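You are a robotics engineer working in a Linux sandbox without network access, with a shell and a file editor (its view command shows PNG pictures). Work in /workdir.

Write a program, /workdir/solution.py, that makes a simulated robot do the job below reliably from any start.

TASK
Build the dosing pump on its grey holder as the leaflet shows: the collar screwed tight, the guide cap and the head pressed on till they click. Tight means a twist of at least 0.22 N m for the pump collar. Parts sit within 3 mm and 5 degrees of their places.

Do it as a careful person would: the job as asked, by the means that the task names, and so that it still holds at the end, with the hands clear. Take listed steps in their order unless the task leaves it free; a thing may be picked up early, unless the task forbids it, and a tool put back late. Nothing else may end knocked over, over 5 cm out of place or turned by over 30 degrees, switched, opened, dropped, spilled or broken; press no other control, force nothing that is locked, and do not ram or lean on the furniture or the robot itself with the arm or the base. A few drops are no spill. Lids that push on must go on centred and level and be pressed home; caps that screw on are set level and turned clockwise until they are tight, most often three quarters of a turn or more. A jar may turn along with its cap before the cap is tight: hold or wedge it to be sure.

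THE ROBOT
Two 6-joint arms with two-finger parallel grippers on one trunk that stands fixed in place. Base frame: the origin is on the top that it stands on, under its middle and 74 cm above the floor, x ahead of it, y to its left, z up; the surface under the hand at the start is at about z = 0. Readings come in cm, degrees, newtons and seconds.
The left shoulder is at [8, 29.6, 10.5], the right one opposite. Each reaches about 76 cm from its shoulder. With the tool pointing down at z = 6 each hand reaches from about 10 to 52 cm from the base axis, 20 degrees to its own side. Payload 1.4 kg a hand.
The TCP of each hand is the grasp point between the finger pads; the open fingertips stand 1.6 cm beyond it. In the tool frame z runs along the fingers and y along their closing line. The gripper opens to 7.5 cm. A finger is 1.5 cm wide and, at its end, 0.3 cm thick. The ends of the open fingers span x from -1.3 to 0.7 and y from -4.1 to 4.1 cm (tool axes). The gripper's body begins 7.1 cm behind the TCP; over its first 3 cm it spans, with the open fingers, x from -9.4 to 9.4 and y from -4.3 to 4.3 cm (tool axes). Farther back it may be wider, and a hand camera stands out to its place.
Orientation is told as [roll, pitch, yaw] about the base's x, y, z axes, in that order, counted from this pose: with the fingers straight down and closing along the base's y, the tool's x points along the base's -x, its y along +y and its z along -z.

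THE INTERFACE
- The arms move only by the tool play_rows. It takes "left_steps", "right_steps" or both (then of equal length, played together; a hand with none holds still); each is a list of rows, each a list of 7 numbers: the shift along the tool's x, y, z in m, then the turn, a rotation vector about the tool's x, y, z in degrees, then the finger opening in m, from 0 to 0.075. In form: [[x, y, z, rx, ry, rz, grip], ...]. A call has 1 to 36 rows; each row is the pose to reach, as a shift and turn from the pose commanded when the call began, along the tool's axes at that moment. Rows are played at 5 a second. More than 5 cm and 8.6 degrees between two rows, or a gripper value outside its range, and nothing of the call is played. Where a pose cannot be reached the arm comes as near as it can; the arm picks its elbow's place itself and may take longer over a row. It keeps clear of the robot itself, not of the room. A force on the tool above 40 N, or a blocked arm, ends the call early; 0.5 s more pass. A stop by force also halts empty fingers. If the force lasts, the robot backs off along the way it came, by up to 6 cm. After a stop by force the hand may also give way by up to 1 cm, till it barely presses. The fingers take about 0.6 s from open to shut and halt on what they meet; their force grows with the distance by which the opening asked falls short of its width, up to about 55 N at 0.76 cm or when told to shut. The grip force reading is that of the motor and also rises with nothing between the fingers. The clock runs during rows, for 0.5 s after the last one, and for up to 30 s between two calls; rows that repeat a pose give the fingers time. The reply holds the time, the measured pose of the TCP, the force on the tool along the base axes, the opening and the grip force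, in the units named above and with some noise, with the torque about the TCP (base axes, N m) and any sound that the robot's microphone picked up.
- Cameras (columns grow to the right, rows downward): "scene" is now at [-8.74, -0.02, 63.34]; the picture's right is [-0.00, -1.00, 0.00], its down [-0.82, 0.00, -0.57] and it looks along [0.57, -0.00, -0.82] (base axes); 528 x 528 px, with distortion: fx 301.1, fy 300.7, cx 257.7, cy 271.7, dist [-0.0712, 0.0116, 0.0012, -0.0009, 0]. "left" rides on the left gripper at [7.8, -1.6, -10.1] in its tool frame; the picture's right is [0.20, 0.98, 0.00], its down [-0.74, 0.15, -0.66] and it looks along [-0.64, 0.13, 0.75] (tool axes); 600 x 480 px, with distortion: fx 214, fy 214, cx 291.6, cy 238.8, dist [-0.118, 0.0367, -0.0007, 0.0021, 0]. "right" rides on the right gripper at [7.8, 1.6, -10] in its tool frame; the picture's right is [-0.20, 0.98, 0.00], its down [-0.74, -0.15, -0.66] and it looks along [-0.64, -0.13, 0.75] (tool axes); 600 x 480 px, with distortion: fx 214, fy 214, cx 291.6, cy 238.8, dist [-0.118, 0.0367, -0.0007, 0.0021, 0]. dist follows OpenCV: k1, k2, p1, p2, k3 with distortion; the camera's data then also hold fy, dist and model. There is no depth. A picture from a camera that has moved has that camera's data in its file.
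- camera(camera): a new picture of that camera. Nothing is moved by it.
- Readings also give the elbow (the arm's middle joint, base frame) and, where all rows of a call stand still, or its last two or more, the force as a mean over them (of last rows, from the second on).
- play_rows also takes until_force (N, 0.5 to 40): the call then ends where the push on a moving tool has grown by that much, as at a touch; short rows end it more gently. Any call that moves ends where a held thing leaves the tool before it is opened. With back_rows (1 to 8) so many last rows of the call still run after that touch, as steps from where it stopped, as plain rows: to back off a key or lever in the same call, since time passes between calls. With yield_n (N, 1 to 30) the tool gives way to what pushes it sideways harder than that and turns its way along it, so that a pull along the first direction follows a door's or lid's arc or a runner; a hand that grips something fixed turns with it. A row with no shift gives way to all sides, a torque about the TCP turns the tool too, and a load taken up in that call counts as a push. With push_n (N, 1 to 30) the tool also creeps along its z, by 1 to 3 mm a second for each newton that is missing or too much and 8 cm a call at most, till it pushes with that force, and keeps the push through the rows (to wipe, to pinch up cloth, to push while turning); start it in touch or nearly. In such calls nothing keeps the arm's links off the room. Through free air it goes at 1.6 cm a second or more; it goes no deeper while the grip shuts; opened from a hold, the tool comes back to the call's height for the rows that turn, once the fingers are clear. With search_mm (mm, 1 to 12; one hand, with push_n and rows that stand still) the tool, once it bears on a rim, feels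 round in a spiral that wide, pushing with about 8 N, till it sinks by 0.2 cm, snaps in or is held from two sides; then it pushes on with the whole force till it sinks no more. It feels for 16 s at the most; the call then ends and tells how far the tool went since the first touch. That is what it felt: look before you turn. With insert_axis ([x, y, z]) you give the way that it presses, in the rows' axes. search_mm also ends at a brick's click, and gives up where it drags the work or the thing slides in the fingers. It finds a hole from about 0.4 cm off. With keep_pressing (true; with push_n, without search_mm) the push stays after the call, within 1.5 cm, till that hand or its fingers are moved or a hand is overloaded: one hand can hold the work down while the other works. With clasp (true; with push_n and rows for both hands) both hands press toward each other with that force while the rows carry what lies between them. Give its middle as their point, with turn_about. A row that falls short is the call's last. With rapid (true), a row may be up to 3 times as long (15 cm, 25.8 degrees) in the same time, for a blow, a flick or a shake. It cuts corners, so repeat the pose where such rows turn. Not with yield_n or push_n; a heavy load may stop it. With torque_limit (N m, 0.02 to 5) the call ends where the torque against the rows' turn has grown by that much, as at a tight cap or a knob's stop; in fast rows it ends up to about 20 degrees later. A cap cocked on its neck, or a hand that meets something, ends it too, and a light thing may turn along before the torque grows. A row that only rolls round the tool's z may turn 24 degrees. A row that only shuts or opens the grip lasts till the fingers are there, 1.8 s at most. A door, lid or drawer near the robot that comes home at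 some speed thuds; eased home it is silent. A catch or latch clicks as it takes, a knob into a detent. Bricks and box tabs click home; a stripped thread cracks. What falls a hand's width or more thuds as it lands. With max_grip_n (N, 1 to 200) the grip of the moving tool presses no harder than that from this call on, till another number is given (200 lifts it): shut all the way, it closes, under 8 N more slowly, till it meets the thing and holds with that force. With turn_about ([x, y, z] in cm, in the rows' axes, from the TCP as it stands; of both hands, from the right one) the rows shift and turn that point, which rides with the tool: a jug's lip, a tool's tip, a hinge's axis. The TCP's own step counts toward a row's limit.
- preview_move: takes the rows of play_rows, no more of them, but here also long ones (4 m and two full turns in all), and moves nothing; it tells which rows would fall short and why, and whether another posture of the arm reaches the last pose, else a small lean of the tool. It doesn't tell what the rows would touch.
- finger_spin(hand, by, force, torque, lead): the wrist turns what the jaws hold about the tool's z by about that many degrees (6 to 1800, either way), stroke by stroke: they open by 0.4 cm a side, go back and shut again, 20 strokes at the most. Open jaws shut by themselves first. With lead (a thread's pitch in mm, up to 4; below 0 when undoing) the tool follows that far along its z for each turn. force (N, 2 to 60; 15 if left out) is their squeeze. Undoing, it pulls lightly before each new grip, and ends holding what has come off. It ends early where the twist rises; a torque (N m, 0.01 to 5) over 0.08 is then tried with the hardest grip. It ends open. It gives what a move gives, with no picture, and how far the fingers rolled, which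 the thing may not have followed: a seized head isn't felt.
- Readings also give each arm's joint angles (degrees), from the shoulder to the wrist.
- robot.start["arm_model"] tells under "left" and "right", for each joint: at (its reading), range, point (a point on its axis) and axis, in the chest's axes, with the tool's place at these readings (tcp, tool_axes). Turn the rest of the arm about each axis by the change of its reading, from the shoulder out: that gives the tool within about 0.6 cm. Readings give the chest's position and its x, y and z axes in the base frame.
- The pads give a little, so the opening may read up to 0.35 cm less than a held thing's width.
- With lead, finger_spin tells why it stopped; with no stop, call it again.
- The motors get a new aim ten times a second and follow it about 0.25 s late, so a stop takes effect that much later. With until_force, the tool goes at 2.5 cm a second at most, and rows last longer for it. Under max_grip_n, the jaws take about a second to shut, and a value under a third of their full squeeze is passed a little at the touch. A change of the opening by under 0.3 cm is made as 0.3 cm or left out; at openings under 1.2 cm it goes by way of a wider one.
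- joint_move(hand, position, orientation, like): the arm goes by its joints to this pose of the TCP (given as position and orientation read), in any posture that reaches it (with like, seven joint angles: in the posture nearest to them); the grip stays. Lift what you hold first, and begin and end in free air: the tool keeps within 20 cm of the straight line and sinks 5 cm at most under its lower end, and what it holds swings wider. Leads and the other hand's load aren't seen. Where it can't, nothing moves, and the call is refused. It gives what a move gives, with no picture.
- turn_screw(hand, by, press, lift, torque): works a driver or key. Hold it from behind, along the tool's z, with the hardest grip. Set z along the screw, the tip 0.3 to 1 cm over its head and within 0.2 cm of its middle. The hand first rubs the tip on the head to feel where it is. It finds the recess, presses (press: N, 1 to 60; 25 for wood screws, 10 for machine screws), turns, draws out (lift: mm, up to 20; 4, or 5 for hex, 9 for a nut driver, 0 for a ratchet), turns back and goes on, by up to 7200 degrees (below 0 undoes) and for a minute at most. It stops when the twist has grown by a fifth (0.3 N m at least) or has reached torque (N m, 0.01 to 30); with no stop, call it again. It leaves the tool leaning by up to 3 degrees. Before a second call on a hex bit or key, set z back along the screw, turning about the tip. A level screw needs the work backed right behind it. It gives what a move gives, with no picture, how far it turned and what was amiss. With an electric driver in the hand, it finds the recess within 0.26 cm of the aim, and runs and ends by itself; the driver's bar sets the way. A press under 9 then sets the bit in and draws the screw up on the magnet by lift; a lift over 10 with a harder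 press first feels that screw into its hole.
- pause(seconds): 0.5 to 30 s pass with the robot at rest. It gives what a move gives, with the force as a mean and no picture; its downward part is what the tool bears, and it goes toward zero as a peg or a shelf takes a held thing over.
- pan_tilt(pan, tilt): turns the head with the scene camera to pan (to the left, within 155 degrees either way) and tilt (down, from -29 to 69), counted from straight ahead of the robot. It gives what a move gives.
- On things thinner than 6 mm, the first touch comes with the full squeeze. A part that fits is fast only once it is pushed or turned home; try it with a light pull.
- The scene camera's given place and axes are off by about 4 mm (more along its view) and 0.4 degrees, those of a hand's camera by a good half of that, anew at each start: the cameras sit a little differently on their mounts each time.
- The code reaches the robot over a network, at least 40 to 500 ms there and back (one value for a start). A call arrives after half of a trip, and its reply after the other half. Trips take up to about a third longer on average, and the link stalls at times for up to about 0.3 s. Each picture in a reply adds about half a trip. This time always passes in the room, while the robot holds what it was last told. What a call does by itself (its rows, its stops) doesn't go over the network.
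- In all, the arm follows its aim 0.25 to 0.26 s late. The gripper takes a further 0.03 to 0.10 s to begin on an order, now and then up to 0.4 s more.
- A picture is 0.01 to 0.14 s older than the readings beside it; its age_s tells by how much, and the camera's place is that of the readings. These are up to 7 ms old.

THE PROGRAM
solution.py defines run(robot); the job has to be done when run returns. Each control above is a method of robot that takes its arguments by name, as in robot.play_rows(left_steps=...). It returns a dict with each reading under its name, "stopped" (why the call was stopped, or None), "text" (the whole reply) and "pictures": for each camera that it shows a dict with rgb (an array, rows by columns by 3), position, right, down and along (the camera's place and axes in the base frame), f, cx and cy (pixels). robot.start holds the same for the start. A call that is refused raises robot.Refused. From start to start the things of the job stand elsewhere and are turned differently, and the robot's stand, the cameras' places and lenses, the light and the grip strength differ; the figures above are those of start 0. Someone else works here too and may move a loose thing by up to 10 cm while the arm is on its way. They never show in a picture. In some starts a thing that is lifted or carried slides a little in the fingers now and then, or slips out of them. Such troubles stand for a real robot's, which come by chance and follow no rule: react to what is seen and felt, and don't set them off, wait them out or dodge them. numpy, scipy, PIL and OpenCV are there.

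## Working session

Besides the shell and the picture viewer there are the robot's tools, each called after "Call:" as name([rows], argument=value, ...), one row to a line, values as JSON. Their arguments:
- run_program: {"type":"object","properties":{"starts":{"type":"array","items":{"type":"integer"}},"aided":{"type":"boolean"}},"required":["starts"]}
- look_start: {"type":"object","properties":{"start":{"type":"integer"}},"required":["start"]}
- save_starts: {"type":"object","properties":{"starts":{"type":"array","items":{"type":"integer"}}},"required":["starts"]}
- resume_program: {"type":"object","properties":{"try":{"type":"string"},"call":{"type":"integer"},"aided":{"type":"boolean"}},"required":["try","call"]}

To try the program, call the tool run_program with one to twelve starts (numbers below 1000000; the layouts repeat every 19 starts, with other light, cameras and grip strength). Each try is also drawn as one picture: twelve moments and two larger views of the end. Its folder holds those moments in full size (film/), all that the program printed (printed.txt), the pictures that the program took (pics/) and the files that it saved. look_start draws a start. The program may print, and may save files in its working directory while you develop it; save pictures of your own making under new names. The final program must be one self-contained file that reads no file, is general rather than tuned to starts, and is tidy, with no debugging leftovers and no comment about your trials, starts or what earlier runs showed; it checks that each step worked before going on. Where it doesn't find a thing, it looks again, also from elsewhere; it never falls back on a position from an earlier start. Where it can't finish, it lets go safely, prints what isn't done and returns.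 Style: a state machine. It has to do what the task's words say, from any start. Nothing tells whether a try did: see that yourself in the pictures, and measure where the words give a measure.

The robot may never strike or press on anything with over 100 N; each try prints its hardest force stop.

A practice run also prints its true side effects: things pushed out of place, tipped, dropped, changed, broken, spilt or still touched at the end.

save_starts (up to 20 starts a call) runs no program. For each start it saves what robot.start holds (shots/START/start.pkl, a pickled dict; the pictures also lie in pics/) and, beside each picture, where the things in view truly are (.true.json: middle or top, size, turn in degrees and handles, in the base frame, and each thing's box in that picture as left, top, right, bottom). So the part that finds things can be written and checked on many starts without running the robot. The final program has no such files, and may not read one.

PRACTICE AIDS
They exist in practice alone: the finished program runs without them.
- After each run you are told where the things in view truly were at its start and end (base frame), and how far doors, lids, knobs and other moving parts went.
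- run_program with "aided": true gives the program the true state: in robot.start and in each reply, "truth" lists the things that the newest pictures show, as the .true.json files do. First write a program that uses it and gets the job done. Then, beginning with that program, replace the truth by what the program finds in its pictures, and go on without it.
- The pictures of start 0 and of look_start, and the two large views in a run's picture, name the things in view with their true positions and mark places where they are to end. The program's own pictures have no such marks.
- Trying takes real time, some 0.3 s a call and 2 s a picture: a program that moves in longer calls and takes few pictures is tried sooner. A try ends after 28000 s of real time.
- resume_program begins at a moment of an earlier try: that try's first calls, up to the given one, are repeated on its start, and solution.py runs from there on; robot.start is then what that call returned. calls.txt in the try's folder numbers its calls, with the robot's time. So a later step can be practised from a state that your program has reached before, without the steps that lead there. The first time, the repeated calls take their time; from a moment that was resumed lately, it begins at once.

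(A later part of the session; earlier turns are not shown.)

```bash
cd /workdir; python3 -c "
import cv2,numpy as np
a=[cv2.resize(cv2.imread(f'runs/003_start0/pics/{n}_right.png')[::-1,::-1],None,fx=1.6,fy=1.6,interpolation=cv2.INTER_CUBIC) for n in ['003','006','008','012']]
cv2.imwrite('view/a.png',np.vstack([np.hstack(a[:2]),np.hstack(a[2:])]))
"
cat > dev/arm.py <<'E'
import numpy as np,pickle
from scipy.spatial.transform import Rotation as Rot
from scipy.optimize import least_squares
R0=np.diag([-1.,1,-1])
def rpy(o): return Rot.from_euler('xyz',o,degrees=True).as_matrix()@R0
class Arm:
    def __init__(s,start,h):
        m=start['arm_model'][h]; s.idx=[0,1,3,4,5,6]
        c=np.array(start['chest position'])
        s.at=np.array(m['at'])[s.idx]; s.rng=np.array(m['range'])[s.idx]
        s.pt=np.array(m['point'])[s.idx]+c; s.ax=np.array(m['axis'])[s.idx]
        s.ax/=np.linalg.norm(s.ax,axis=1)[:,None]
        s.tcp=np.array(m['tcp'])+c; s.R=np.array(m['tool_axes']).T
    def fk(s,q):
        p=s.tcp.copy();R=s.R.copy()
        for i in range(5,-1,-1):
            M=Rot.from_rotvec(s.ax[i]*np.radians(q[i]-s.at[i])).as_matrix()
            p=M@(p-s.pt[i])+s.pt[i];R=M@R
        return p,R
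    def ik(s,p,R,q0=None):
        def f(q):
            a,B=s.fk(q); return np.r_[a-p,Rot.from_matrix(B@R.T).as_rotvec()*30]
        r=least_squares(f,s.at if q0 is None else q0)
        return r.x,np.linalg.norm(r.fun)
if __name__=='__main__':
    d=pickle.load(open('shots/0/start.pkl','rb'))
    a=Arm(d,'right'); print(a.fk(a.at), rpy(d['right_orientation']))
    for r in [12,16,20,25,30,35,40,45,50,55]:
        out=[]
        for pitch in [0,-5,-10,-15,-20,-30]:
            zs=[]
            q=None
            for z in np.arange(0,40,1.):
                q,e=a.ik(np.array([6+r,-30,z]),rpy([0,pitch,0]),q)
                if e<0.01 and (q>a.rng[:,0]).all() and (q<a.rng[:,1]).all(): zs.append(z)
            out.append((min(zs),max(zs)) if zs else None)
        print(r,[None if o is None else (int(o[0]),int(o[1])) for o in out])
E
python3 dev/arm.py
```

```text
(array([ 39.84, -29.42,  12.48]), array([[-0.9999, -0.0087, -0.008 ],
       [-0.0088,  0.9999,  0.0131],
       [ 0.0079,  0.0132, -0.9999]])) [[-0.99992385 -0.00860385 -0.00884719]
 [-0.0087262   0.99986551  0.0138855 ]
 [ 0.00872654  0.01396165 -0.99986445]]
12 [(0, 15), (0, 17), (0, 18), (0, 19), (0, 21), (0, 24)]
16 [(0, 17), (0, 18), (0, 20), (0, 21), (0, 23), (0, 27)]
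20 [(0, 17), (0, 19), (0, 21), (0, 23), (0, 24), (0, 29)]
25 [(0, 17), (0, 19), (0, 21), (0, 23), (0, 25), (0, 30)]
30 [(0, 16), (0, 19), (0, 21), (0, 23), (0, 25), (0, 30)]
35 [(0, 14), (0, 17), (0, 19), (0, 22), (0, 24), (0, 29)]
40 [(0, 11), (0, 14), (0, 17), (0, 20), (0, 22), (0, 28)]
45 [(0, 5), (0, 9), (0, 12), (0, 16), (0, 19), (0, 25)]
50 [None, None, (0, 4), (0, 9), (0, 13), (0, 20)]
55 [None, None, None, None, (0, 2), (0, 13)]
```

View /workdir/view/a.png

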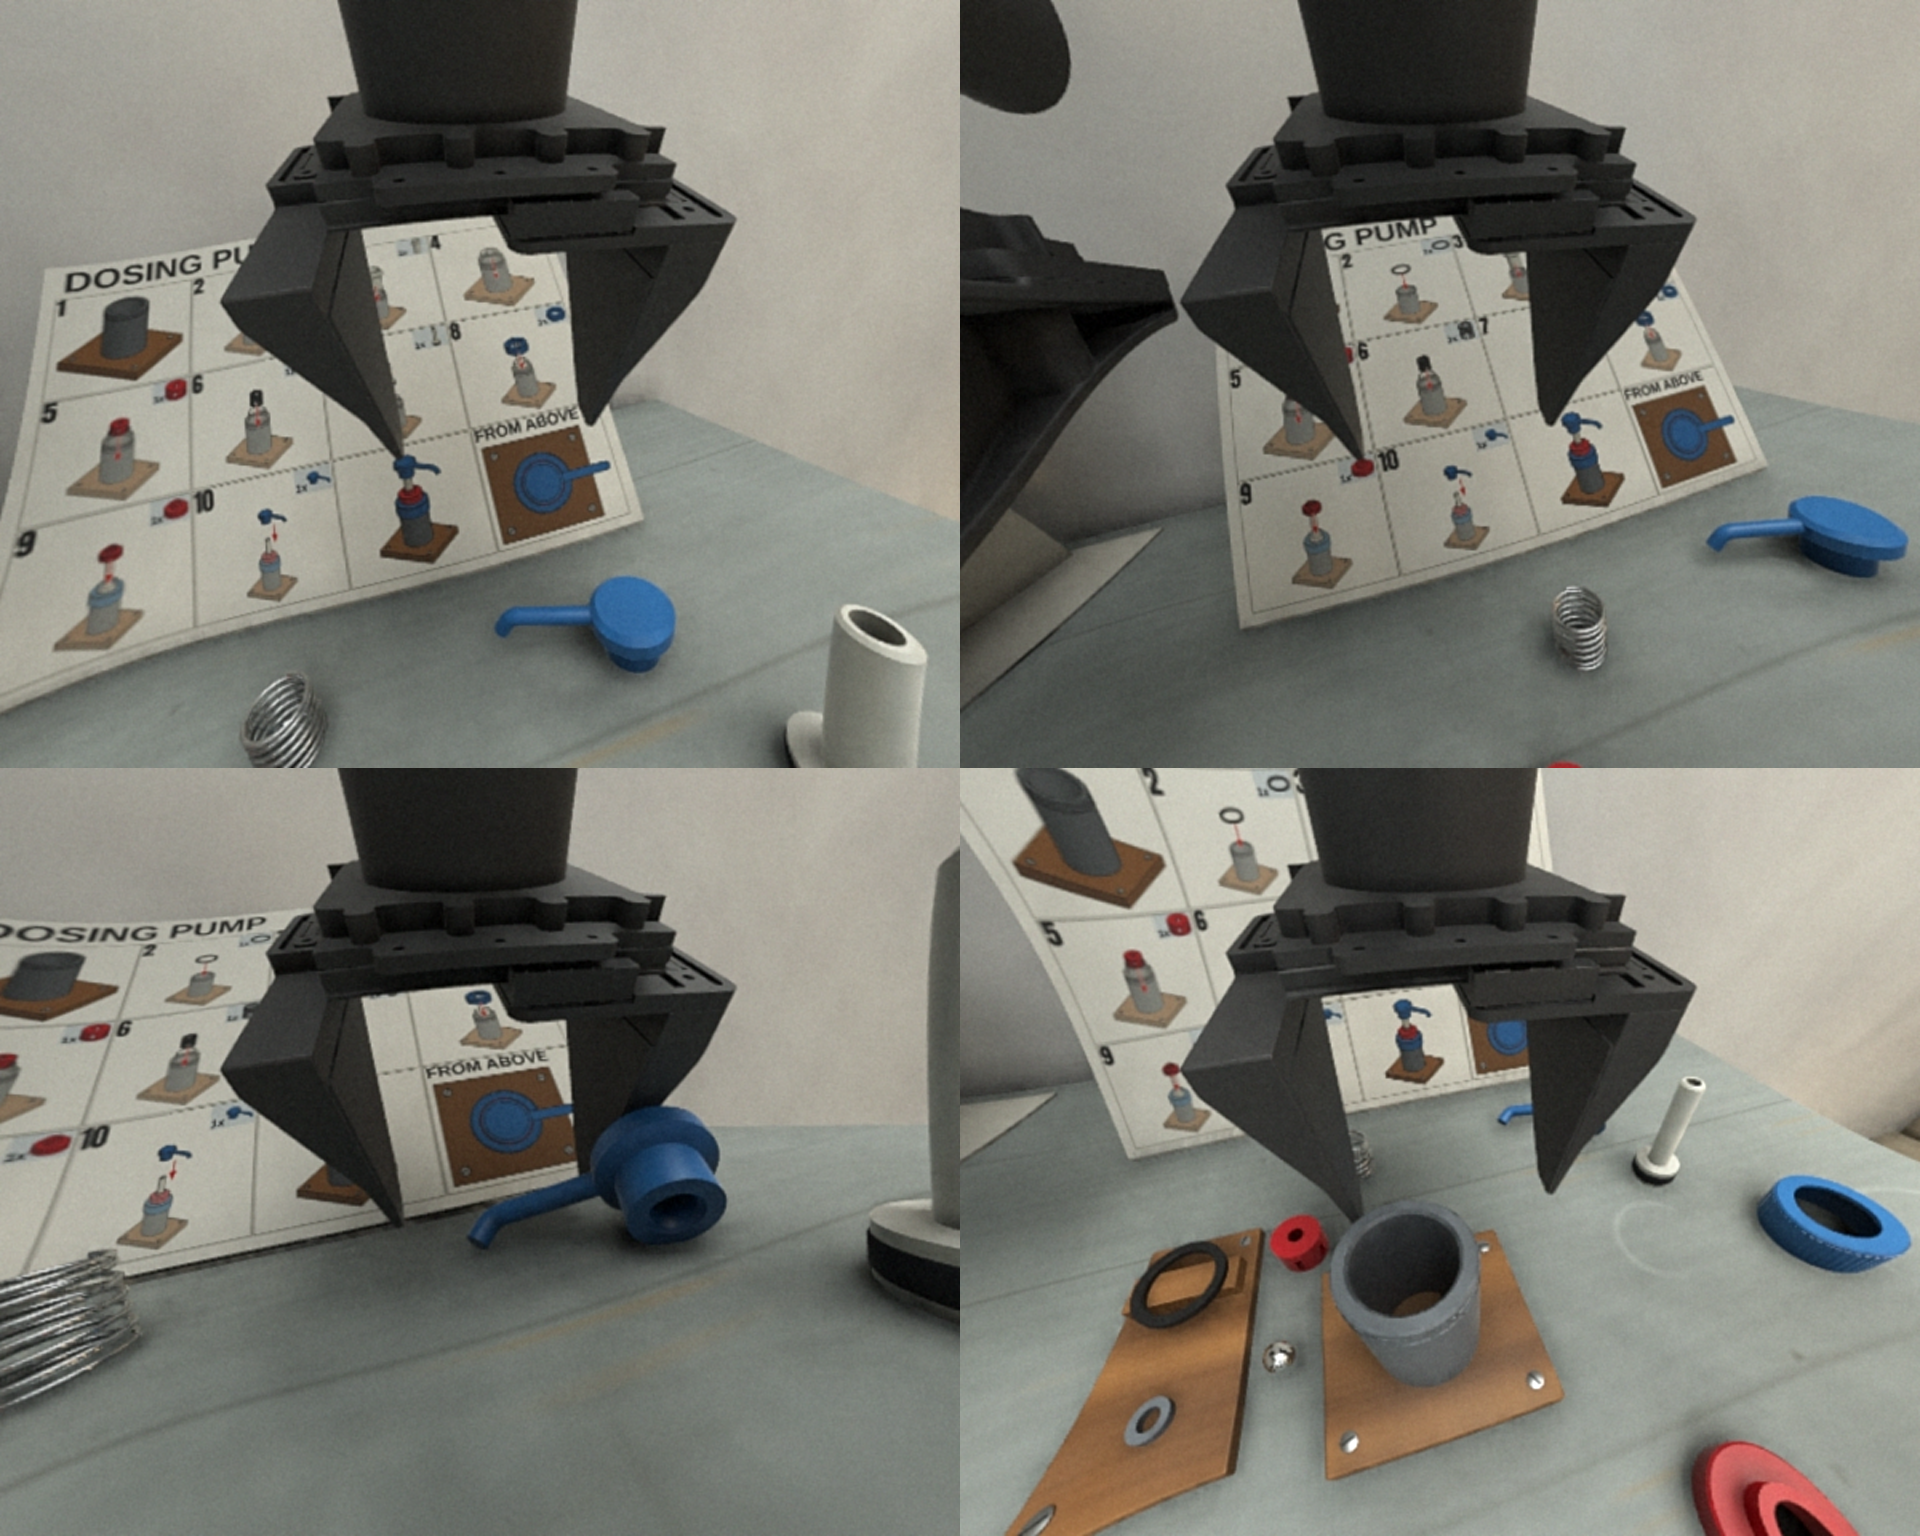

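```bash
cd /workdir; cat > dev/base.py <<'E'
import numpy as np, pickle, time, cv2
from scipy.spatial.transform import Rotation as Rot
DOWN=np.diag([-1.,1,-1])
def rodr(v): return cv2.Rodrigues(np.asarray(v,float))[0]
def rvec(R): return cv2.Rodrigues(np.ascontiguousarray(R))[0].ravel()
def rpy(o): return Rot.from_euler('xyz',o,degrees=True).as_matrix()@DOWN
def to_rpy(R): return Rot.from_matrix(R@DOWN).as_euler('xyz',degrees=True)
def aim(head,lean,spin=0): return rpy([0,-lean,head])@rodr([0,0,np.radians(spin)])
class Model:
    def __init__(s,start,h):
        m=start['arm_model'][h]; s.idx=[0,1,3,4,5,6]
        c=np.array(start['chest position'])
        s.at=np.array(m['at'])[s.idx]; s.rng=np.array(m['range'])[s.idx]
        s.pt=np.array(m['point'])[s.idx]+c; s.ax=np.array(m['axis'])[s.idx]
        s.ax/=np.linalg.norm(s.ax,axis=1)[:,None]
        s.tcp=np.array(m['tcp'])+c; u,_,v=np.linalg.svd(np.array(m['tool_axes']).T); s.R=u@v
    def fk(s,q,jac=False):
        M=np.eye(3);t=np.zeros(3);A=[];P=[]
        for i in range(6):
            A.append(M@s.ax[i]);P.append(M@s.pt[i]+t)
            Q=rodr(s.ax[i]*np.radians(q[i]-s.at[i]))
            t=t+M@(s.pt[i]-Q@s.pt[i]);M=M@Q
        p=M@s.tcp+t;R=M@s.R
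        if not jac: return p,R
        A=np.array(A);P=np.array(P)
        return p,R,np.vstack([np.cross(A,p-P).T,A.T])
    def ik(s,p,R,q=None):
        if q is None:
            q=s.at.copy(); d=p-s.pt[0]; d0=s.tcp-s.pt[0]
            q[0]+=s.ax[0][2]*np.degrees(np.arctan2(d[1],d[0])-np.arctan2(d0[1],d0[0]))
        q=np.array(q,float)
        W=np.array([1,1,1,20,20,20.])
        for _ in range(40):
            a,B,J=s.fk(q,True); e=np.r_[p-a,rvec(R@B.T)]*W
            if np.linalg.norm(e)<1e-4: break
            J=J*W[:,None]; d=np.linalg.solve(J.T@J+0.5*np.eye(6),J.T@e)
            q+=np.degrees(d*min(1,0.4/np.abs(d).max()))
        margin=min((q-s.rng[:,0]).min(),(s.rng[:,1]-q).min())
        return q,(margin if np.linalg.norm(e)<0.02 else -99)
class Rig:
    def __init__(s,robot):
        s.robot=robot; s.last=robot.start; s.log=[('start',{},robot.start)]
        s.model={h:Model(robot.start,h) for h in('left','right')}
        s.cmd={h:s.read(h) for h in s.model}; s.grip={h:7.5 for h in s.model}
    def read(s,h): return np.array(s.last[h+'_position']),rpy(s.last[h+'_orientation'])
    def q(s,h): return np.array(s.last[h+'_joint angles'])[[0,1,3,4,5,6]]
    def call(s,name,**k):
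        r=getattr(s.robot,name)(**k)
        if 'left_position' in r: s.last=r
        s.log.append((name,dict(k,cmd=dict(s.cmd)),r)); return r
    def head(s,h,p):
        d=np.array(p[:2])-s.model[h].pt[0][:2]; return np.degrees(np.arctan2(d[1],d[0]))
    def jump(s,h,p,R):
        s.cmd[h]=(np.array(p,float),R)
        return s.call('joint_move',hand=h,position=[float(x) for x in p],orientation=[float(x) for x in to_rpy(R)])
    def rows(s,h,poses,grip=None,**k):
        if grip is not None: s.grip[h]=grip
        p0,R0=s.cmd[h]
        rows=[[float(x) for x in np.r_[R0.T@(p-p0)/100,np.degrees(rvec(R0.T@R)),s.grip[h]/100]] for p,R in poses]
        s.cmd[h]=poses[-1]
        r=s.call('play_rows',**{h+'_steps':rows},**k)
        if r['stopped'] or 'out of reach' in r['text']:
            print('STOP',r['stopped'],[l for l in r['text'].split('\n') if 'reach' in l]); s.cmd[h]=s.read(h)
        return r
    def go(s,h,p,R=None,step=2.5,hold=0,grip=None,**k):
        p0,R0=s.cmd[h]; p=np.array(p,float); R=R0 if R is None else R
        v=rvec(R@R0.T); n=int(max(np.linalg.norm(p-p0)/step,np.degrees(np.linalg.norm(v))/7))+1
        q,m=s.model[h].ik(p,R)
        if m<0: print('UNREACHABLE',p,q); raise RuntimeError
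        return s.rows(h,[(p0+(p-p0)*i/n,rodr(v*i/n)@R0) for i in list(range(1,n+1))+[n]*hold],grip,**k)
    def cam(s,c): return s.call('camera',camera=c)['pictures'][c]
    def save(s): pickle.dump(s.log,open('log.pkl','wb'))
E
cat > solution.py <<'E'
import sys; sys.path.insert(0,'/workdir/dev')
from base import *
np.set_printoptions(precision=2,suppress=True,linewidth=200)
def run(robot):
    g=Rig(robot); h='right'
    def rep(tag):
        p,R=g.read(h); pc,Rc=g.cmd[h]; qc,_=g.model[h].ik(pc,Rc,g.q(h))
        print(tag,g.last['time_s'],'dp',p-pc,'dR',np.degrees(rvec(R@Rc.T)),'dq',g.q(h)-qc,'F',g.last[h+'_force'])
    try:
        r=robot.preview_move(right_steps=[[0,0,-0.1,0,0,0,0.075]]); print(r)
        r=g.jump(h,[36,-25,18],aim(10,20)); print(r['text']); rep('jump')
        P=np.array([32,-1,16.]); R=aim(g.head(h,P),25)
        g.go(h,P,R); rep('go'); r=g.call('camera',camera=h); print(r.keys())
        g.call('pause',seconds=1); rep('pause')
        for ax in range(3):
            for d in [.1,.2,.3,.5,.7,1,1.5,1.4,1.3,1.1,.9,.6,.3,0,-.5,-1,0]:
                g.go(h,P+np.eye(3)[ax]*d,R); rep(f'{ax} {d:5.1f}')
                if d in(1.5,-1,0): g.cam(h)
    finally: g.save()
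E
```

```text
(no output)
```

Call:
run_program(starts=[0])

```text
start 0: the program ran to its end; ended at 67 s after 68 calls; force stops 0; side effects: none; picture: runs/004_start0/film.png
truly, at the start (base frame, cm): gasket middle [38.6, 12.5, 1.9], turned -97.0 degrees; pump barrel middle [32.3, 24.0, 4.2], turned 87.0 degrees; valve ball middle [33.7, 7.1, 0.8], turned 131.0 degrees; ball cage middle [40.0, 6.3, 0.9], turned 180.0 degrees; pump spring middle [46.0, 2.5, 1.5], turned 0.0 degrees; piston middle [38.9, -17.6, 3.8], turned -49.0 degrees; pump collar middle [31.6, -24.0, 1.1], turned 85.0 degrees; guide cap middle [23.2, -10.1, 1.0], turned -100.0 degrees; pump head middle [46.2, -11.6, 1.5], turned 69.0 degrees; blue dish soap bottle middle [41.0, 35.0, 6.9], turned -83.0 degrees; green screw cap middle [30.5, 36.0, 1.8], turned -90.0 degrees; blue nozzle middle [27.5, 42.0, 0.9], turned -90.0 degrees; yellow nozzle middle [28.5, 48.0, 0.9], turned -90.0 degrees; leaflet middle [62.8, 1.1, 13.3], turned -91.0 degrees; green dust cover middle [27.5, 55.0, 1.3], turned -90.0 degrees; leaflet middle [61.9, 59.0, 13.3], turned -90.0 degrees
truly, at the end (base frame, cm): gasket middle [38.6, 12.5, 1.9], turned -97.0 degrees; pump barrel middle [32.3, 24.0, 4.2], turned 87.0 degrees; valve ball middle [33.7, 7.1, 0.8], turned 131.0 degrees; ball cage middle [40.0, 6.3, 0.9], turned 180.0 degrees; pump spring middle [46.0, 2.5, 1.5], turned 0.0 degrees; piston middle [38.9, -17.6, 3.8], turned -49.0 degrees; pump collar middle [31.6, -24.0, 1.1], turned 85.0 degrees; guide cap middle [23.2, -10.1, 1.0], turned -100.0 degrees; pump head middle [46.2, -11.6, 1.5], turned 69.0 degrees; blue dish soap bottle middle [41.0, 35.0, 6.9],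 turned -83.0 degrees; green screw cap middle [30.5, 36.0, 1.8], turned -90.0 degrees; blue nozzle middle [27.5, 42.0, 0.9], turned -90.0 degrees; yellow nozzle middle [28.5, 48.0, 0.9], turned -90.0 degrees; leaflet middle [62.8, 1.1, 13.3], turned -91.0 degrees; green dust cover middle [27.5, 55.0, 1.3], turned -90.0 degrees; leaflet middle [61.9, 59.0, 13.3], turned -90.0 degrees
dp [-0.09  0.45 -0.39] dR [-0.44  1.01 -0.01] dq [ 0.38  1.48 -1.12  0.64 -0.2   0.59] F [2.2, 2.2, 1.7]
1  -0.5 43.7 dp [-0.06  0.3  -0.54] dR [-0.86  1.14 -0.29] dq [ 0.32  1.63 -1.06  0.82  0.03  0.58] F [1.6, 2.6, 2.1]
1  -1.0 44.8 dp [-0.13  0.23 -0.42] dR [-0.98  1.01 -0.37] dq [ 0.37  1.36 -0.97  0.89  0.16  0.68] F [1.9, 3.2, 2.3]
1   0.0 46.4 dp [-0.29 -0.63 -0.46] dR [-0.98  1.    0.03] dq [-0.42 -0.22  0.98  0.64 -0.2  -0.31] F [-1.1, -2.0, -1.8]
2   0.1 47.9 dp [-0.29 -0.6  -0.54] dR [-0.98  1.    0.03] dq [-0.32 -0.25  1.25  0.4  -0.2  -0.31] F [-1.9, -2.0, -1.8]
2   0.2 49.0 dp [-0.18 -0.51 -0.43] dR [-0.68  0.74  0.03] dq [-0.32 -0.29  1.12  0.16 -0.2  -0.31] F [-2.1, -2.5, -3.1]
2   0.3 50.0 dp [-0.13 -0.46 -0.42] dR [-0.53  0.6   0.03] dq [-0.32 -0.32  1.19 -0.08 -0.2  -0.31] F [-1.0, -2.2, -1.9]
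2   0.5 51.1 dp [-0.09 -0.36 -0.48] dR [-0.31  0.4   0.03] dq [-0.32 -0.39  1.43 -0.55 -0.2  -0.31] F [-1.4, -2.5, -2.2]
2   0.7 52.1 dp [ 0.14 -0.12 -0.15] dR [ 0.36 -0.2   0.03] dq [-0.32 -0.46  0.98 -0.93 -0.2  -0.31] F [-1.9, -2.9, -1.7]
2   1.0 53.2 dp [ 0.18 -0.08  0.  ] dR [ 0.58 -0.4   0.03] dq [-0.32 -0.58  0.92 -1.05 -0.2  -0.31] F [-2.2, -2.4, -3.0]
2   1.5 54.3 dp [ 0.17 -0.09  0.02] dR [ 0.73 -0.53  0.03] dq [-0.32 -0.7   1.15 -1.26 -0.2  -0.31] F [-2.1, -3.8, -2.0]
2   1.4 55.8 dp [ 0.1  -0.17  0.13] dR [ 0.58 -0.4   0.03] dq [-0.32 -0.66  0.76 -0.72 -0.2  -0.31] F [-1.8, -3.1, -2.4]
2   1.3 56.9 dp [ 0.1  -0.16  0.23] dR [ 0.58 -0.4   0.03] dq [-0.32 -0.61  0.48 -0.47 -0.2  -0.31] F [-2.2, -3.0, -2.1]
2   1.1 57.9 dp [ 0.1  -0.16  0.43] dR [ 0.58 -0.4   0.03] dq [-0.32 -0.53 -0.09 -0.09 -0.2  -0.31] F [-1.8, -1.4, -0.5]
2   0.9 59.0 dp [ 0.1  -0.15  0.62] dR [ 0.58 -0.4   0.03] dq [-0.32 -0.44 -0.66  0.39 -0.2  -0.31] F [0.4, -0.3, 1.6]
2   0.6 60.0 dp [-0.02 -0.26  0.63] dR [ 0.21 -0.07  0.03] dq [-0.32 -0.33 -0.99  1.11 -0.2  -0.31] F [0.4, 0.0, 1.5]
2   0.3 61.1 dp [-0.06 -0.3   0.51] dR [-0.01  0.13  0.03] dq [-0.32 -0.22 -0.81  1.22 -0.2  -0.31] F [0.8, -0.3, 1.6]
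2   0.0 62.2 dp [-0.01 -0.26  0.44] dR [-0.01  0.13  0.03] dq [-0.32 -0.12 -0.82  1.14 -0.2  -0.31] F [0.8, 0.5, 1.1]
2  -0.5 63.7 dp [-0.05 -0.27  0.39] dR [-0.24  0.33  0.13] dq [-0.22  0.02 -0.94  1.31 -0.2  -0.31] F [0.7, 1.6, 1.7]
2  -1.0 64.8 dp [-0.02 -0.23  0.39] dR [-0.24  0.33  0.13] dq [-0.22  0.14 -1.03  1.38 -0.2  -0.31] F [1.5, 0.5, 1.6]
2   0.0 66.4 dp [ 0.06 -0.13 -0.44] dR [0.06 0.07 0.13] dq [-0.22 -0.12  1.28 -1.06 -0.2  -0.31] F [-1.8, -1.7, -2.7]
```

```bash
cd /workdir; head -75 runs/004_start0/printed.txt | cut -c1-260
```

```text
{'stopped': None, 'text': 'right hand would fall short: row 1 (row 1: joint 4 at its end (1 is at the shoulder); short by 7.4 cm and 0.0 degrees; no clear posture reaches the last pose from here; it does with the tool turned by [0.0, -15.0, 0.0] degrees about 
time_s: 1.6
left_position: [38.8, 22.05, 13.91]
left_orientation: [-0.7, 0.4, -0.4]
left_force: [-0.3, 0.1, 0.8]
left_ft_torque: [0.02, -0.03, 0.01]
left_opening: 7.5
left_finger_force: 0.1
left_joint angles: [11.8, 25.0, 0.0, 70.8, 84.5, 89.2, 11.4]
left_elbow: [18.9, 27.3, 34.38]
right_position: [35.41, -25.05, 18.62]
right_orientation: [0.7, -19.0, 9.2]
right_force: [1.0, 0.7, 2.0]
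right_ft_torque: [0.06, 0.09, -0.07]
right_opening: 7.5
right_finger_force: 0.0
right_joint angles: [9.2, -0.8, 0.0, 91.1, 70.7, 89.3, -0.1]
right_elbow: [7.6, -29.69, 36.89]
chest position: [0.01, 0.02, 10.48]
chest axes: [[1.0, 0.0, 0.0], [0.0, 1.0, 0.0], [0.0, 0.0, 1.0]]
head pan, tilt: [-0.1, 55.2]
jump 1.6 dp [-0.59 -0.05  0.62] dR [ 0.48  1.1  -0.57] dq [-0.2  -0.02 -1.54  2.55 -0.49  0.46] F [1.0, 0.7, 2.0]
go 4.4 dp [-0.46 -0.79 -0.05] dR [-0.52  1.21 -0.97] dq [-0.52 -0.82  0.88  1.14 -0.3   0.59] F [-2.2, -1.9, -1.8]
dict_keys(['stopped', 'text', 'taken', 'pictures'])
pause 6.8 dp [-0.45 -0.73 -0.03] dR [-0.51  1.08 -0.71] dq [-0.42 -0.82  0.78  1.14 -0.3   0.39] F [-1.5, -3.3, -3.2]
0   0.1 7.8 dp [-0.51 -0.7  -0.05] dR [-0.51  1.08 -0.61] dq [-0.3  -0.78  0.87  1.1  -0.25  0.5 ] F [-2.3, -2.7, -2.7]
0   0.2 8.9 dp [-0.55 -0.66 -0.09] dR [-0.51  1.08 -0.61] dq [-0.18 -0.83  0.96  1.06 -0.2   0.51] F [-2.5, -3.4, -1.7]
0   0.3 9.9 dp [-0.53 -0.56 -0.05] dR [-0.51  1.08 -0.61] dq [-0.16 -0.78  0.85  1.03 -0.15  0.62] F [-2.7, -3.6, -1.9]
0   0.5 11.0 dp [-0.62 -0.54 -0.03] dR [-0.5   0.94 -0.55] dq [-0.03 -0.89  0.93  0.95 -0.15  0.63] F [-2.3, -2.9, -2.2]
0   0.7 12.1 dp [-0.62 -0.48 -0.02] dR [-0.48  0.81 -0.49] dq [ 0.11 -0.81  0.92  0.87 -0.05  0.64] F [-2.4, -3.7, -1.9]
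0   1.0 13.1 dp [-0.73 -0.36 -0.08] dR [-0.55  0.74 -0.23] dq [ 0.45 -0.88  1.12  0.75  0.1   0.65] F [-3.3, -2.2, -1.6]
0   1.5 14.2 dp [-0.68 -0.33 -0.03] dR [-0.52  0.47 -0.31] dq [ 0.42 -0.88  1.13  0.53  0.33  0.67] F [-2.5, -2.5, -2.3]
0   1.4 15.7 dp [-0.56 -0.33 -0.01] dR [-0.52  0.47 -0.21] dq [ 0.31 -0.72  0.83  0.57  0.29  0.46] F [-3.3, -3.3, -3.0]
0   1.3 16.8 dp [-0.46 -0.31  0.  ] dR [-0.45  0.4  -0.21] dq [ 0.19 -0.56  0.62  0.62  0.24  0.36] F [-2.0, -2.1, -2.2]
0   1.1 17.9 dp [-0.29 -0.29  0.02] dR [-0.45  0.4  -0.21] dq [ 0.07 -0.24  0.22  0.61  0.14  0.16] F [-1.7, -0.2, -0.7]
0   0.9 18.9 dp [-0.13 -0.24  0.01] dR [-0.45  0.4  -0.11] dq [-0.06 -0.02 -0.18  0.69  0.05  0.05] F [0.2, -0.7, 0.2]
0   0.6 20.0 dp [ 0.1  -0.2   0.04] dR [-0.45  0.4  -0.01] dq [-0.31  0.45 -0.77  0.81 -0.1  -0.27] F [1.7, 1.7, 1.0]
0   0.3 21.0 dp [ 0.35 -0.16 -0.05] dR [-0.52  0.47  0.09] dq [-0.56  0.92 -1.15  0.93 -0.25 -0.58] F [2.9, 0.9, 2.2]
0   0.0 22.1 dp [ 0.3  -0.12 -0.29] dR [-0.82  0.73  0.29] dq [-0.52  1.28 -1.22  1.04 -0.3  -0.71] F [3.9, 2.4, 2.8]
0  -0.5 23.6 dp [ 0.24 -0.1  -0.41] dR [-1.    1.13  0.47] dq [-0.52  1.44 -1.15  1.2  -0.55 -0.85] F [3.8, 2.4, 2.0]
0  -1.0 24.7 dp [ 0.11 -0.12 -0.51] dR [-0.95  1.34  0.55] dq [-0.53  1.38 -0.85  1.06 -0.81 -0.8 ] F [2.8, 2.4, 2.2]
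0   0.0 26.3 dp [-0.71 -0.23 -0.49] dR [-0.81  1.34  0.29] dq [ 0.38 -0.12  0.98  0.64 -0.3   0.29] F [-0.9, -1.4, -1.2]
1   0.1 27.9 dp [-0.61 -0.25 -0.31] dR [-0.59  1.14  0.19] dq [ 0.28 -0.29  0.79  0.6  -0.34  0.2 ] F [-2.4, -1.7, -1.6]
1   0.2 28.9 dp [-0.6  -0.35 -0.3 ] dR [-0.51  1.07  0.19] dq [ 0.17 -0.46  1.    0.56 -0.39  0.1 ] F [-1.0, -1.7, -1.8]
1   0.3 30.0 dp [-0.6  -0.43 -0.29] dR [-0.51  1.07  0.19] dq [ 0.07 -0.54  1.21  0.51 -0.43  0.01] F [-2.3, -2.7, -2.2]
1   0.5 31.0 dp [-0.54 -0.4  -0.01] dR [-0.14  0.74  0.3 ] dq [-0.04 -0.88  1.04  0.43 -0.52 -0.08] F [-2.1, -2.9, -2.6]
1   0.7 32.1 dp [-0.48 -0.44 -0.04] dR [-0.21  0.67  0.35] dq [-0.05 -0.93  1.18  0.34 -0.61 -0.27] F [-2.4, -3.8, -2.8]
1   1.0 33.1 dp [-0.29 -0.44  0.06] dR [0.02 0.47 0.45] dq [-0.36 -0.86  0.94  0.2  -0.74 -0.55] F [-1.3, -3.9, -2.3]
1   1.5 34.2 dp [-0.12 -0.39  0.08] dR [0.3  0.34 0.6 ] dq [-0.47 -0.74  0.77 -0.04 -0.85 -0.71] F [-1.7, -3.5, -2.4]
1   1.4 35.8 dp [-0.12 -0.26  0.05] dR [0.23 0.4  0.5 ] dq [-0.36 -0.46  0.54  0.01 -0.71 -0.62] F [-3.4, -2.8, -2.9]
1   1.3 36.8 dp [-0.11 -0.16  0.06] dR [0.23 0.4  0.5 ] dq [-0.26 -0.39  0.31  0.06 -0.67 -0.53] F [-1.2, -1.5, -1.0]
1   1.1 37.9 dp [-0.1   0.02  0.07] dR [0.3  0.34 0.5 ] dq [-0.06 -0.03 -0.14  0.16 -0.58 -0.34] F [-0.7, 0.0, -0.2]
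1   0.9 39.0 dp [-0.05  0.17  0.08] dR [0.3  0.34 0.4 ] dq [ 0.04  0.32 -0.58  0.25 -0.5  -0.16] F [0.3, 0.0, 1.8]
1   0.6 40.0 dp [0.03 0.4  0.08] dR [0.3  0.34 0.3 ] dq [ 0.15  0.84 -1.24  0.39 -0.46  0.12] F [2.0, 3.1, 0.7]
1   0.3 41.1 dp [-0.06  0.55 -0.16] dR [-0.07  0.67  0.3 ] dq [ 0.47  1.36 -1.39  0.51 -0.33  0.31] F [2.1, 3.4, 2.0]
1   0.0 42.1 dp [-0.09  0.45 -0.39] dR [-0.44  1.01 -0.01] dq [ 0.38  1.48 -1.12  0.64 -0.2   0.59] F [2.2, 2.2, 1.7]
1  -0.5 43.7 dp [-0.06  0.3  -0.54] dR [-0.86  1.14 -0.29] dq [ 0.32  1.63 -1.06  0.82  0.03  0.58] F [1.6, 2.6, 2.1]
1  -1.0 44.8 dp [-0.13  0.23 -0.42] dR [-0.98  1.01 -0.37] dq [ 0.37  1.36 -0.97  0.89  0.16  0.68] F [1.9, 3.2, 2.3]
1   0.0 46.4 dp [-0.29 -0.63 -0.46] dR [-0.98  1.    0.03] dq [-0.42 -0.22  0.98  0.64 -0.2  -0.31] F [-1.1, -2.0, -1.8]
2   0.1 47.9 dp [-0.29 -0.6  -0.54] dR [-0.98  1.    0.03] dq [-0.32 -0.25  1.25  0.4  -0.2  -0.31] F [-1.9, -2.0, -1.8]
2   0.2 49.0 dp [-0.18 -0.51 -0.43] dR [-0.68  0.74  0.03] dq [-0.32 -0.29  1.12  0.16 -0.2  -0.31] F [-2.1, -2.5, -3.1]
2   0.3 50.0 dp [-0.13 -0.46 -0.42] dR [-0.53  0.6   0.03] dq [-0.32 -0.32  1.19 -0.08 -0.2  -0.31] F [-1.0, -2.2, -1.9]
2   0.5 51.1 dp [-0.09 -0.36 -0.48] dR [-0.31  0.4   0.03] dq [-0.32 -0.39  1.43 -0.55 -0.2  -0.31] F [-1.4, -2.5, -2.2]
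2   0.7 52.1 dp [ 0.14 -0.12 -0.15] dR [ 0.36 -0.2   0.03] dq [-0.32 -0.46  0.98 -0.93 -0.2  -0.31] F [-1.9, -2.9, -1.7]
2   1.0 53.2 dp [ 0.18 -0.08  0.  ] dR [ 0.58 -0.4   0.03] dq [-0.32 -0.58  0.92 -1.05 -0.2  -0.31] F [-2.2, -2.4, -3.0]
2   1.5 54.3 dp [ 0.17 -0.09  0.02] dR [ 0.73 -0.53  0.03] dq [-0.32 -0.7   1.15 -1.26 -0.2  -0.31] F [-2.1, -3.8, -2.0]
2   1.4 55.8 dp [ 0.1  -0.17  0.13] dR [ 0.58 -0.4   0.03] dq [-0.32 -0.66  0.76 -0.72 -0.2  -0.31] F [-1.8, -3.1, -2.4]
2   1.3 56.9 dp [ 0.1  -0.16  0.23] dR [ 0.58 -0.4   0.03] dq [-0.32 -0.61  0.48 -0.47 -0.2  -0.31] F [-2.2, -3.0, -2.1]
2   1.1 57.9 dp [ 0.1  -0.16  0.43] dR [ 0.58 -0.4   0.03] dq [-0.32 -0.53 -0.09 -0.09 -0.2  -0.31] F [-1.8, -1.4, -0.5]
2   0.9 59.0 dp [ 0.1  -0.15  0.62] dR [ 0.58 -0.4   0.03] dq [-0.32 -0.44 -0.66  0.39 -0.2  -0.31] F [0.4, -0.3, 1.6]
2   0.6 60.0 dp [-0.02 -0.26  0.63] dR [ 0.21 -0.07  0.03] dq [-0.32 -0.33 -0.99  1.11 -0.2  -0.31] F [0.4, 0.0, 1.5]
2   0.3 61.1 dp [-0.06 -0.3   0.51] dR [-0.01  0.13  0.03] dq [-0.32 -0.22 -0.81  1.22 -0.2  -0.31] F [0.8, -0.3, 1.6]
2   0.0 62.2 dp [-0.01 -0.26  0.44] dR [-0.01  0.13  0.03] dq [-0.32 -0.12 -0.82  1.14 -0.2  -0.31] F [0.8, 0.5, 1.1]
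2  -0.5 63.7 dp [-0.05 -0.27  0.39] dR [-0.24  0.33  0.13] dq [-0.22  0.02 -0.94  1.31 -0.2  -0.31] F [0.7, 1.6, 1.7]
2  -1.0 64.8 dp [-0.02 -0.23  0.39] dR [-0.24  0.33  0.13] dq [-0.22  0.14 -1.03  1.38 -0.2  -0.31] F [1.5, 0.5, 1.6]
```

```bash
cd /workdir
cat > solution.py <<'E'
import sys; sys.path.insert(0,'/workdir/dev')
from base import *
np.set_printoptions(precision=2,suppress=True,linewidth=200)
def run(robot):
    g=Rig(robot)
    T={t['name']:t for t in robot.start['truth']}
    try:
        g.jump('right',[33,-28,18],aim(5,20)); g.jump('left',[30,22,18],aim(-15,20))
        for h,names in [('right',['pump collar','piston','pump head','guide cap']),('left',['pump barrel','gasket','ball cage','pump spring','valve ball'])]:
            for n in names:
                c=np.array(T[n]['centre']); top=T[n]['foot_top_z'][1]; a=g.head(h,c)
                f=np.array([np.cos(np.radians(a)),np.sin(np.radians(a)),0])
                c[2]=0
                g.go(h,c+[0,0,15],aim(a,25))
                if n in('pump spring','pump head'): 
                    g.go(h,c+[0,0,top+5],aim(a,15)); g.cam(h); g.go(h,c+[0,0,top+2.5],aim(a,35)); g.cam(h)
                elif n in ('ball cage','valve ball'):
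                    g.go(h,c+[0,0,top+5],aim(a,15)); g.cam(h); g.go(h,c+[0,0,top+3.5],aim(a,30)); g.cam(h)
                else:
                    g.go(h,c+[0,0,top+3.5]+f*3,aim(a,5)); g.cam(h); g.go(h,c+[0,0,top+2.5]+f*2,aim(a,35)); g.cam(h)
                print(n,len(g.log)-1)
                g.go(h,c+[0,0,15],aim(a,25))
            if h=='right': g.go(h,[30,-25,18],aim(10,25))
        h='left'; c=np.array([32.5,-1,0]); a=g.head(h,c); f=np.array([np.cos(np.radians(a)),np.sin(np.radians(a)),0])
        for d,z,l in [(0,13,10),(5,13,15),(3,12,35),(0,16,25),(0,19,30)]:
            g.go(h,c+f*d+[0,0,z],aim(a,l)); g.cam(h)
        g.go(h,[26,9,14],aim(-45,45))
        h='right'; a=g.head(h,c); g.go(h,c+[0,0,16],aim(a,25)); g.cam('left'); g.cam('right'); g.cam('scene')
        g.go(h,c+[0,0,16],aim(a,25),grip=0,hold=4); g.cam('left'); g.cam('right')
        # friction tests
        M=g.model[h]; rng=np.random.default_rng(0); B=np.array([.45,1.1,1.1,1.2,.6,.7])
        for trial in range(10):
            P=c+[0,0,17]+rng.uniform(-.6,.6,3); R=aim(a,25); qt,_=M.ik(P,R)
            if trial<5:
                n=12; poses=[]
                for k in range(n):
                    poses+= [M.fk(qt+B*(1.7-1.2*k/n)*(-1)**k*np.array([1,1,1,1,1,1]))]*2
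                g.rows(h,poses+[M.fk(qt)])
                p,Rm=g.read(h); print('dither',p-P,M.ik(p,Rm,qt)[0]-qt)
            else:
                for it in range(4):
                    p,Rm=g.read(h); q=M.ik(p,Rm,qt)[0]; e=qt-q
                    qc=np.where(np.abs(e)>.08,qt+np.sign(e)*B*.9,q)-[0,.25,0,0,0,0]
                    g.rows(h,[M.fk(qc)]*2); p,Rm=g.read(h); print('ff',it,p-P,M.ik(p,Rm,qt)[0]-qt)
    finally: g.save()
E
```

```text
(no output)
```

Call:
run_program(starts=[0], aided=true)

```text
start 0: the program crashed; ended at 94 s after 76 calls; force stops 1, the hardest at 40 N; side effects: none; picture: runs/005_start0/film.png
truly, at the start (base frame, cm): gasket middle [38.6, 12.5, 1.9], turned -97.0 degrees; pump barrel middle [32.3, 24.0, 4.2], turned 87.0 degrees; valve ball middle [33.7, 7.1, 0.8], turned 131.0 degrees; ball cage middle [40.0, 6.3, 0.9], turned 180.0 degrees; pump spring middle [46.0, 2.5, 1.5], turned 0.0 degrees; piston middle [38.9, -17.6, 3.8], turned -49.0 degrees; pump collar middle [31.6, -24.0, 1.1], turned 85.0 degrees; guide cap middle [23.2, -10.1, 1.0], turned -100.0 degrees; pump head middle [46.2, -11.6, 1.5], turned 69.0 degrees; blue dish soap bottle middle [41.0, 35.0, 6.9], turned -83.0 degrees; green screw cap middle [30.5, 36.0, 1.8], turned -90.0 degrees; blue nozzle middle [27.5, 42.0, 0.9], turned -90.0 degrees; yellow nozzle middle [28.5, 48.0, 0.9], turned -90.0 degrees; leaflet middle [62.8, 1.1, 13.3], turned -91.0 degrees; green dust cover middle [27.5, 55.0, 1.3], turned -90.0 degrees; leaflet middle [61.9, 59.0, 13.3], turned -90.0 degrees
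truly, at the end (base frame, cm): gasket middle [38.6, 12.5, 1.9], turned -97.0 degrees; pump barrel middle [32.3, 24.0, 4.2], turned 87.0 degrees; valve ball middle [33.7, 7.1, 0.8], turned 131.0 degrees; ball cage middle [40.0, 6.3, 0.9], turned 180.0 degrees; pump spring middle [46.0, 2.5, 1.5], turned 0.0 degrees; piston middle [38.9, -17.6, 3.8], turned -49.0 degrees; pump collar middle [31.6, -24.0, 1.1], turned 85.0 degrees; guide cap middle [23.2, -10.1, 1.0], turned -100.0 degrees; pump head middle [46.2, -11.6, 1.5], turned 69.0 degrees; leaflet middle [62.8, 1.1, 13.3], turned -91.0 degrees; green screw cap middle [30.5, 36.0, 1.8], turned -90.0 degrees; blue dish soap bottle middle [41.0, 35.0, 6.9], turned -83.0 degrees; blue nozzle middle [27.5, 42.0, 0.9], turned -90.0 degrees; yellow nozzle middle [28.5, 48.0, 0.9], turned -90.0 degrees
pump collar 7
piston 13
pump head 19
guide cap 25
pump barrel 32
gasket 38
ball cage 44
pump spring 50
STOP stopped in row 3 (left hand): the force on the tool passed its limit at 40 N (the readings are from after the stop); the commanded pose is now the measured one []
valve ball 56
Traceback (most recent call last):
  File "solution.py", line 38, in run
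    g.rows(h,poses+[M.fk(qt)])
    ~~~~~~^^^^^^^^^^^^^^^^^^^^
  File "/workdir/dev/base.py", line 61, in rows
    r=s.call('play_rows',**{h+'_steps':rows},**k)
  File "/workdir/dev/base.py", line 48, in call
    r=getattr(s.robot,name)(**k)
Refused: row 3 steps farther than a row can; nothing moved
```

```bash
cd /workdir; cat > dev/sheet.py <<'E'
import sys,pickle,cv2,numpy as np
def pics(run):
    log=pickle.load(open(f'/workdir/runs/{run}/log.pkl','rb'))
    return log,[(i,c,p) for i,(n,k,r) in enumerate(log) if n=='camera' for c,p in r['pictures'].items()]
def sheet(ims,cols,out,labels=None):
    ims=[np.ascontiguousarray(i) for i in ims]
    if labels:
        for im,l in zip(ims,labels): cv2.putText(im,str(l),(3,16),0,0.55,(255,255,0),2)
    h=max(i.shape[0] for i in ims);w=max(i.shape[1] for i in ims)
    ims=[cv2.copyMakeBorder(i,0,h-i.shape[0],0,w-i.shape[1],0) for i in ims]
    while len(ims)%cols: ims.append(ims[0]*0)
    cv2.imwrite(out,np.vstack([np.hstack(ims[r:r+cols]) for r in range(0,len(ims),cols)])[...,::-1])
E
python3 -c "
import sys;sys.path.insert(0,'dev')
from sheet import *
log,P=pics('005_start0')
print([(i,c) for i,c,p in P])
sheet([p['rgb'][:300,100:500][::-1,::-1] for i,c,p in P[:20]],5,'view/a.png',[i for i,c,p in P])
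sheet([p['rgb'][:480][::-1,::-1] for i,c,p in P[20:] if c!='scene'],3,'view/b.png',[i for i,c,p in P[20:] if c!='scene'])
"
```

```text
[(5, 'right'), (7, 'right'), (11, 'right'), (13, 'right'), (17, 'right'), (19, 'right'), (23, 'right'), (25, 'right'), (30, 'left'), (32, 'left'), (36, 'left'), (38, 'left'), (42, 'left'), (44, 'left'), (48, 'left'), (50, 'left'), (54, 'left'), (56, 'left'), (59, 'left'), (61, 'left'), (63, 'left'), (65, 'left'), (67, 'left'), (70, 'left'), (71, 'right'), (72, 'scene'), (74, 'left'), (75, 'right')]
```

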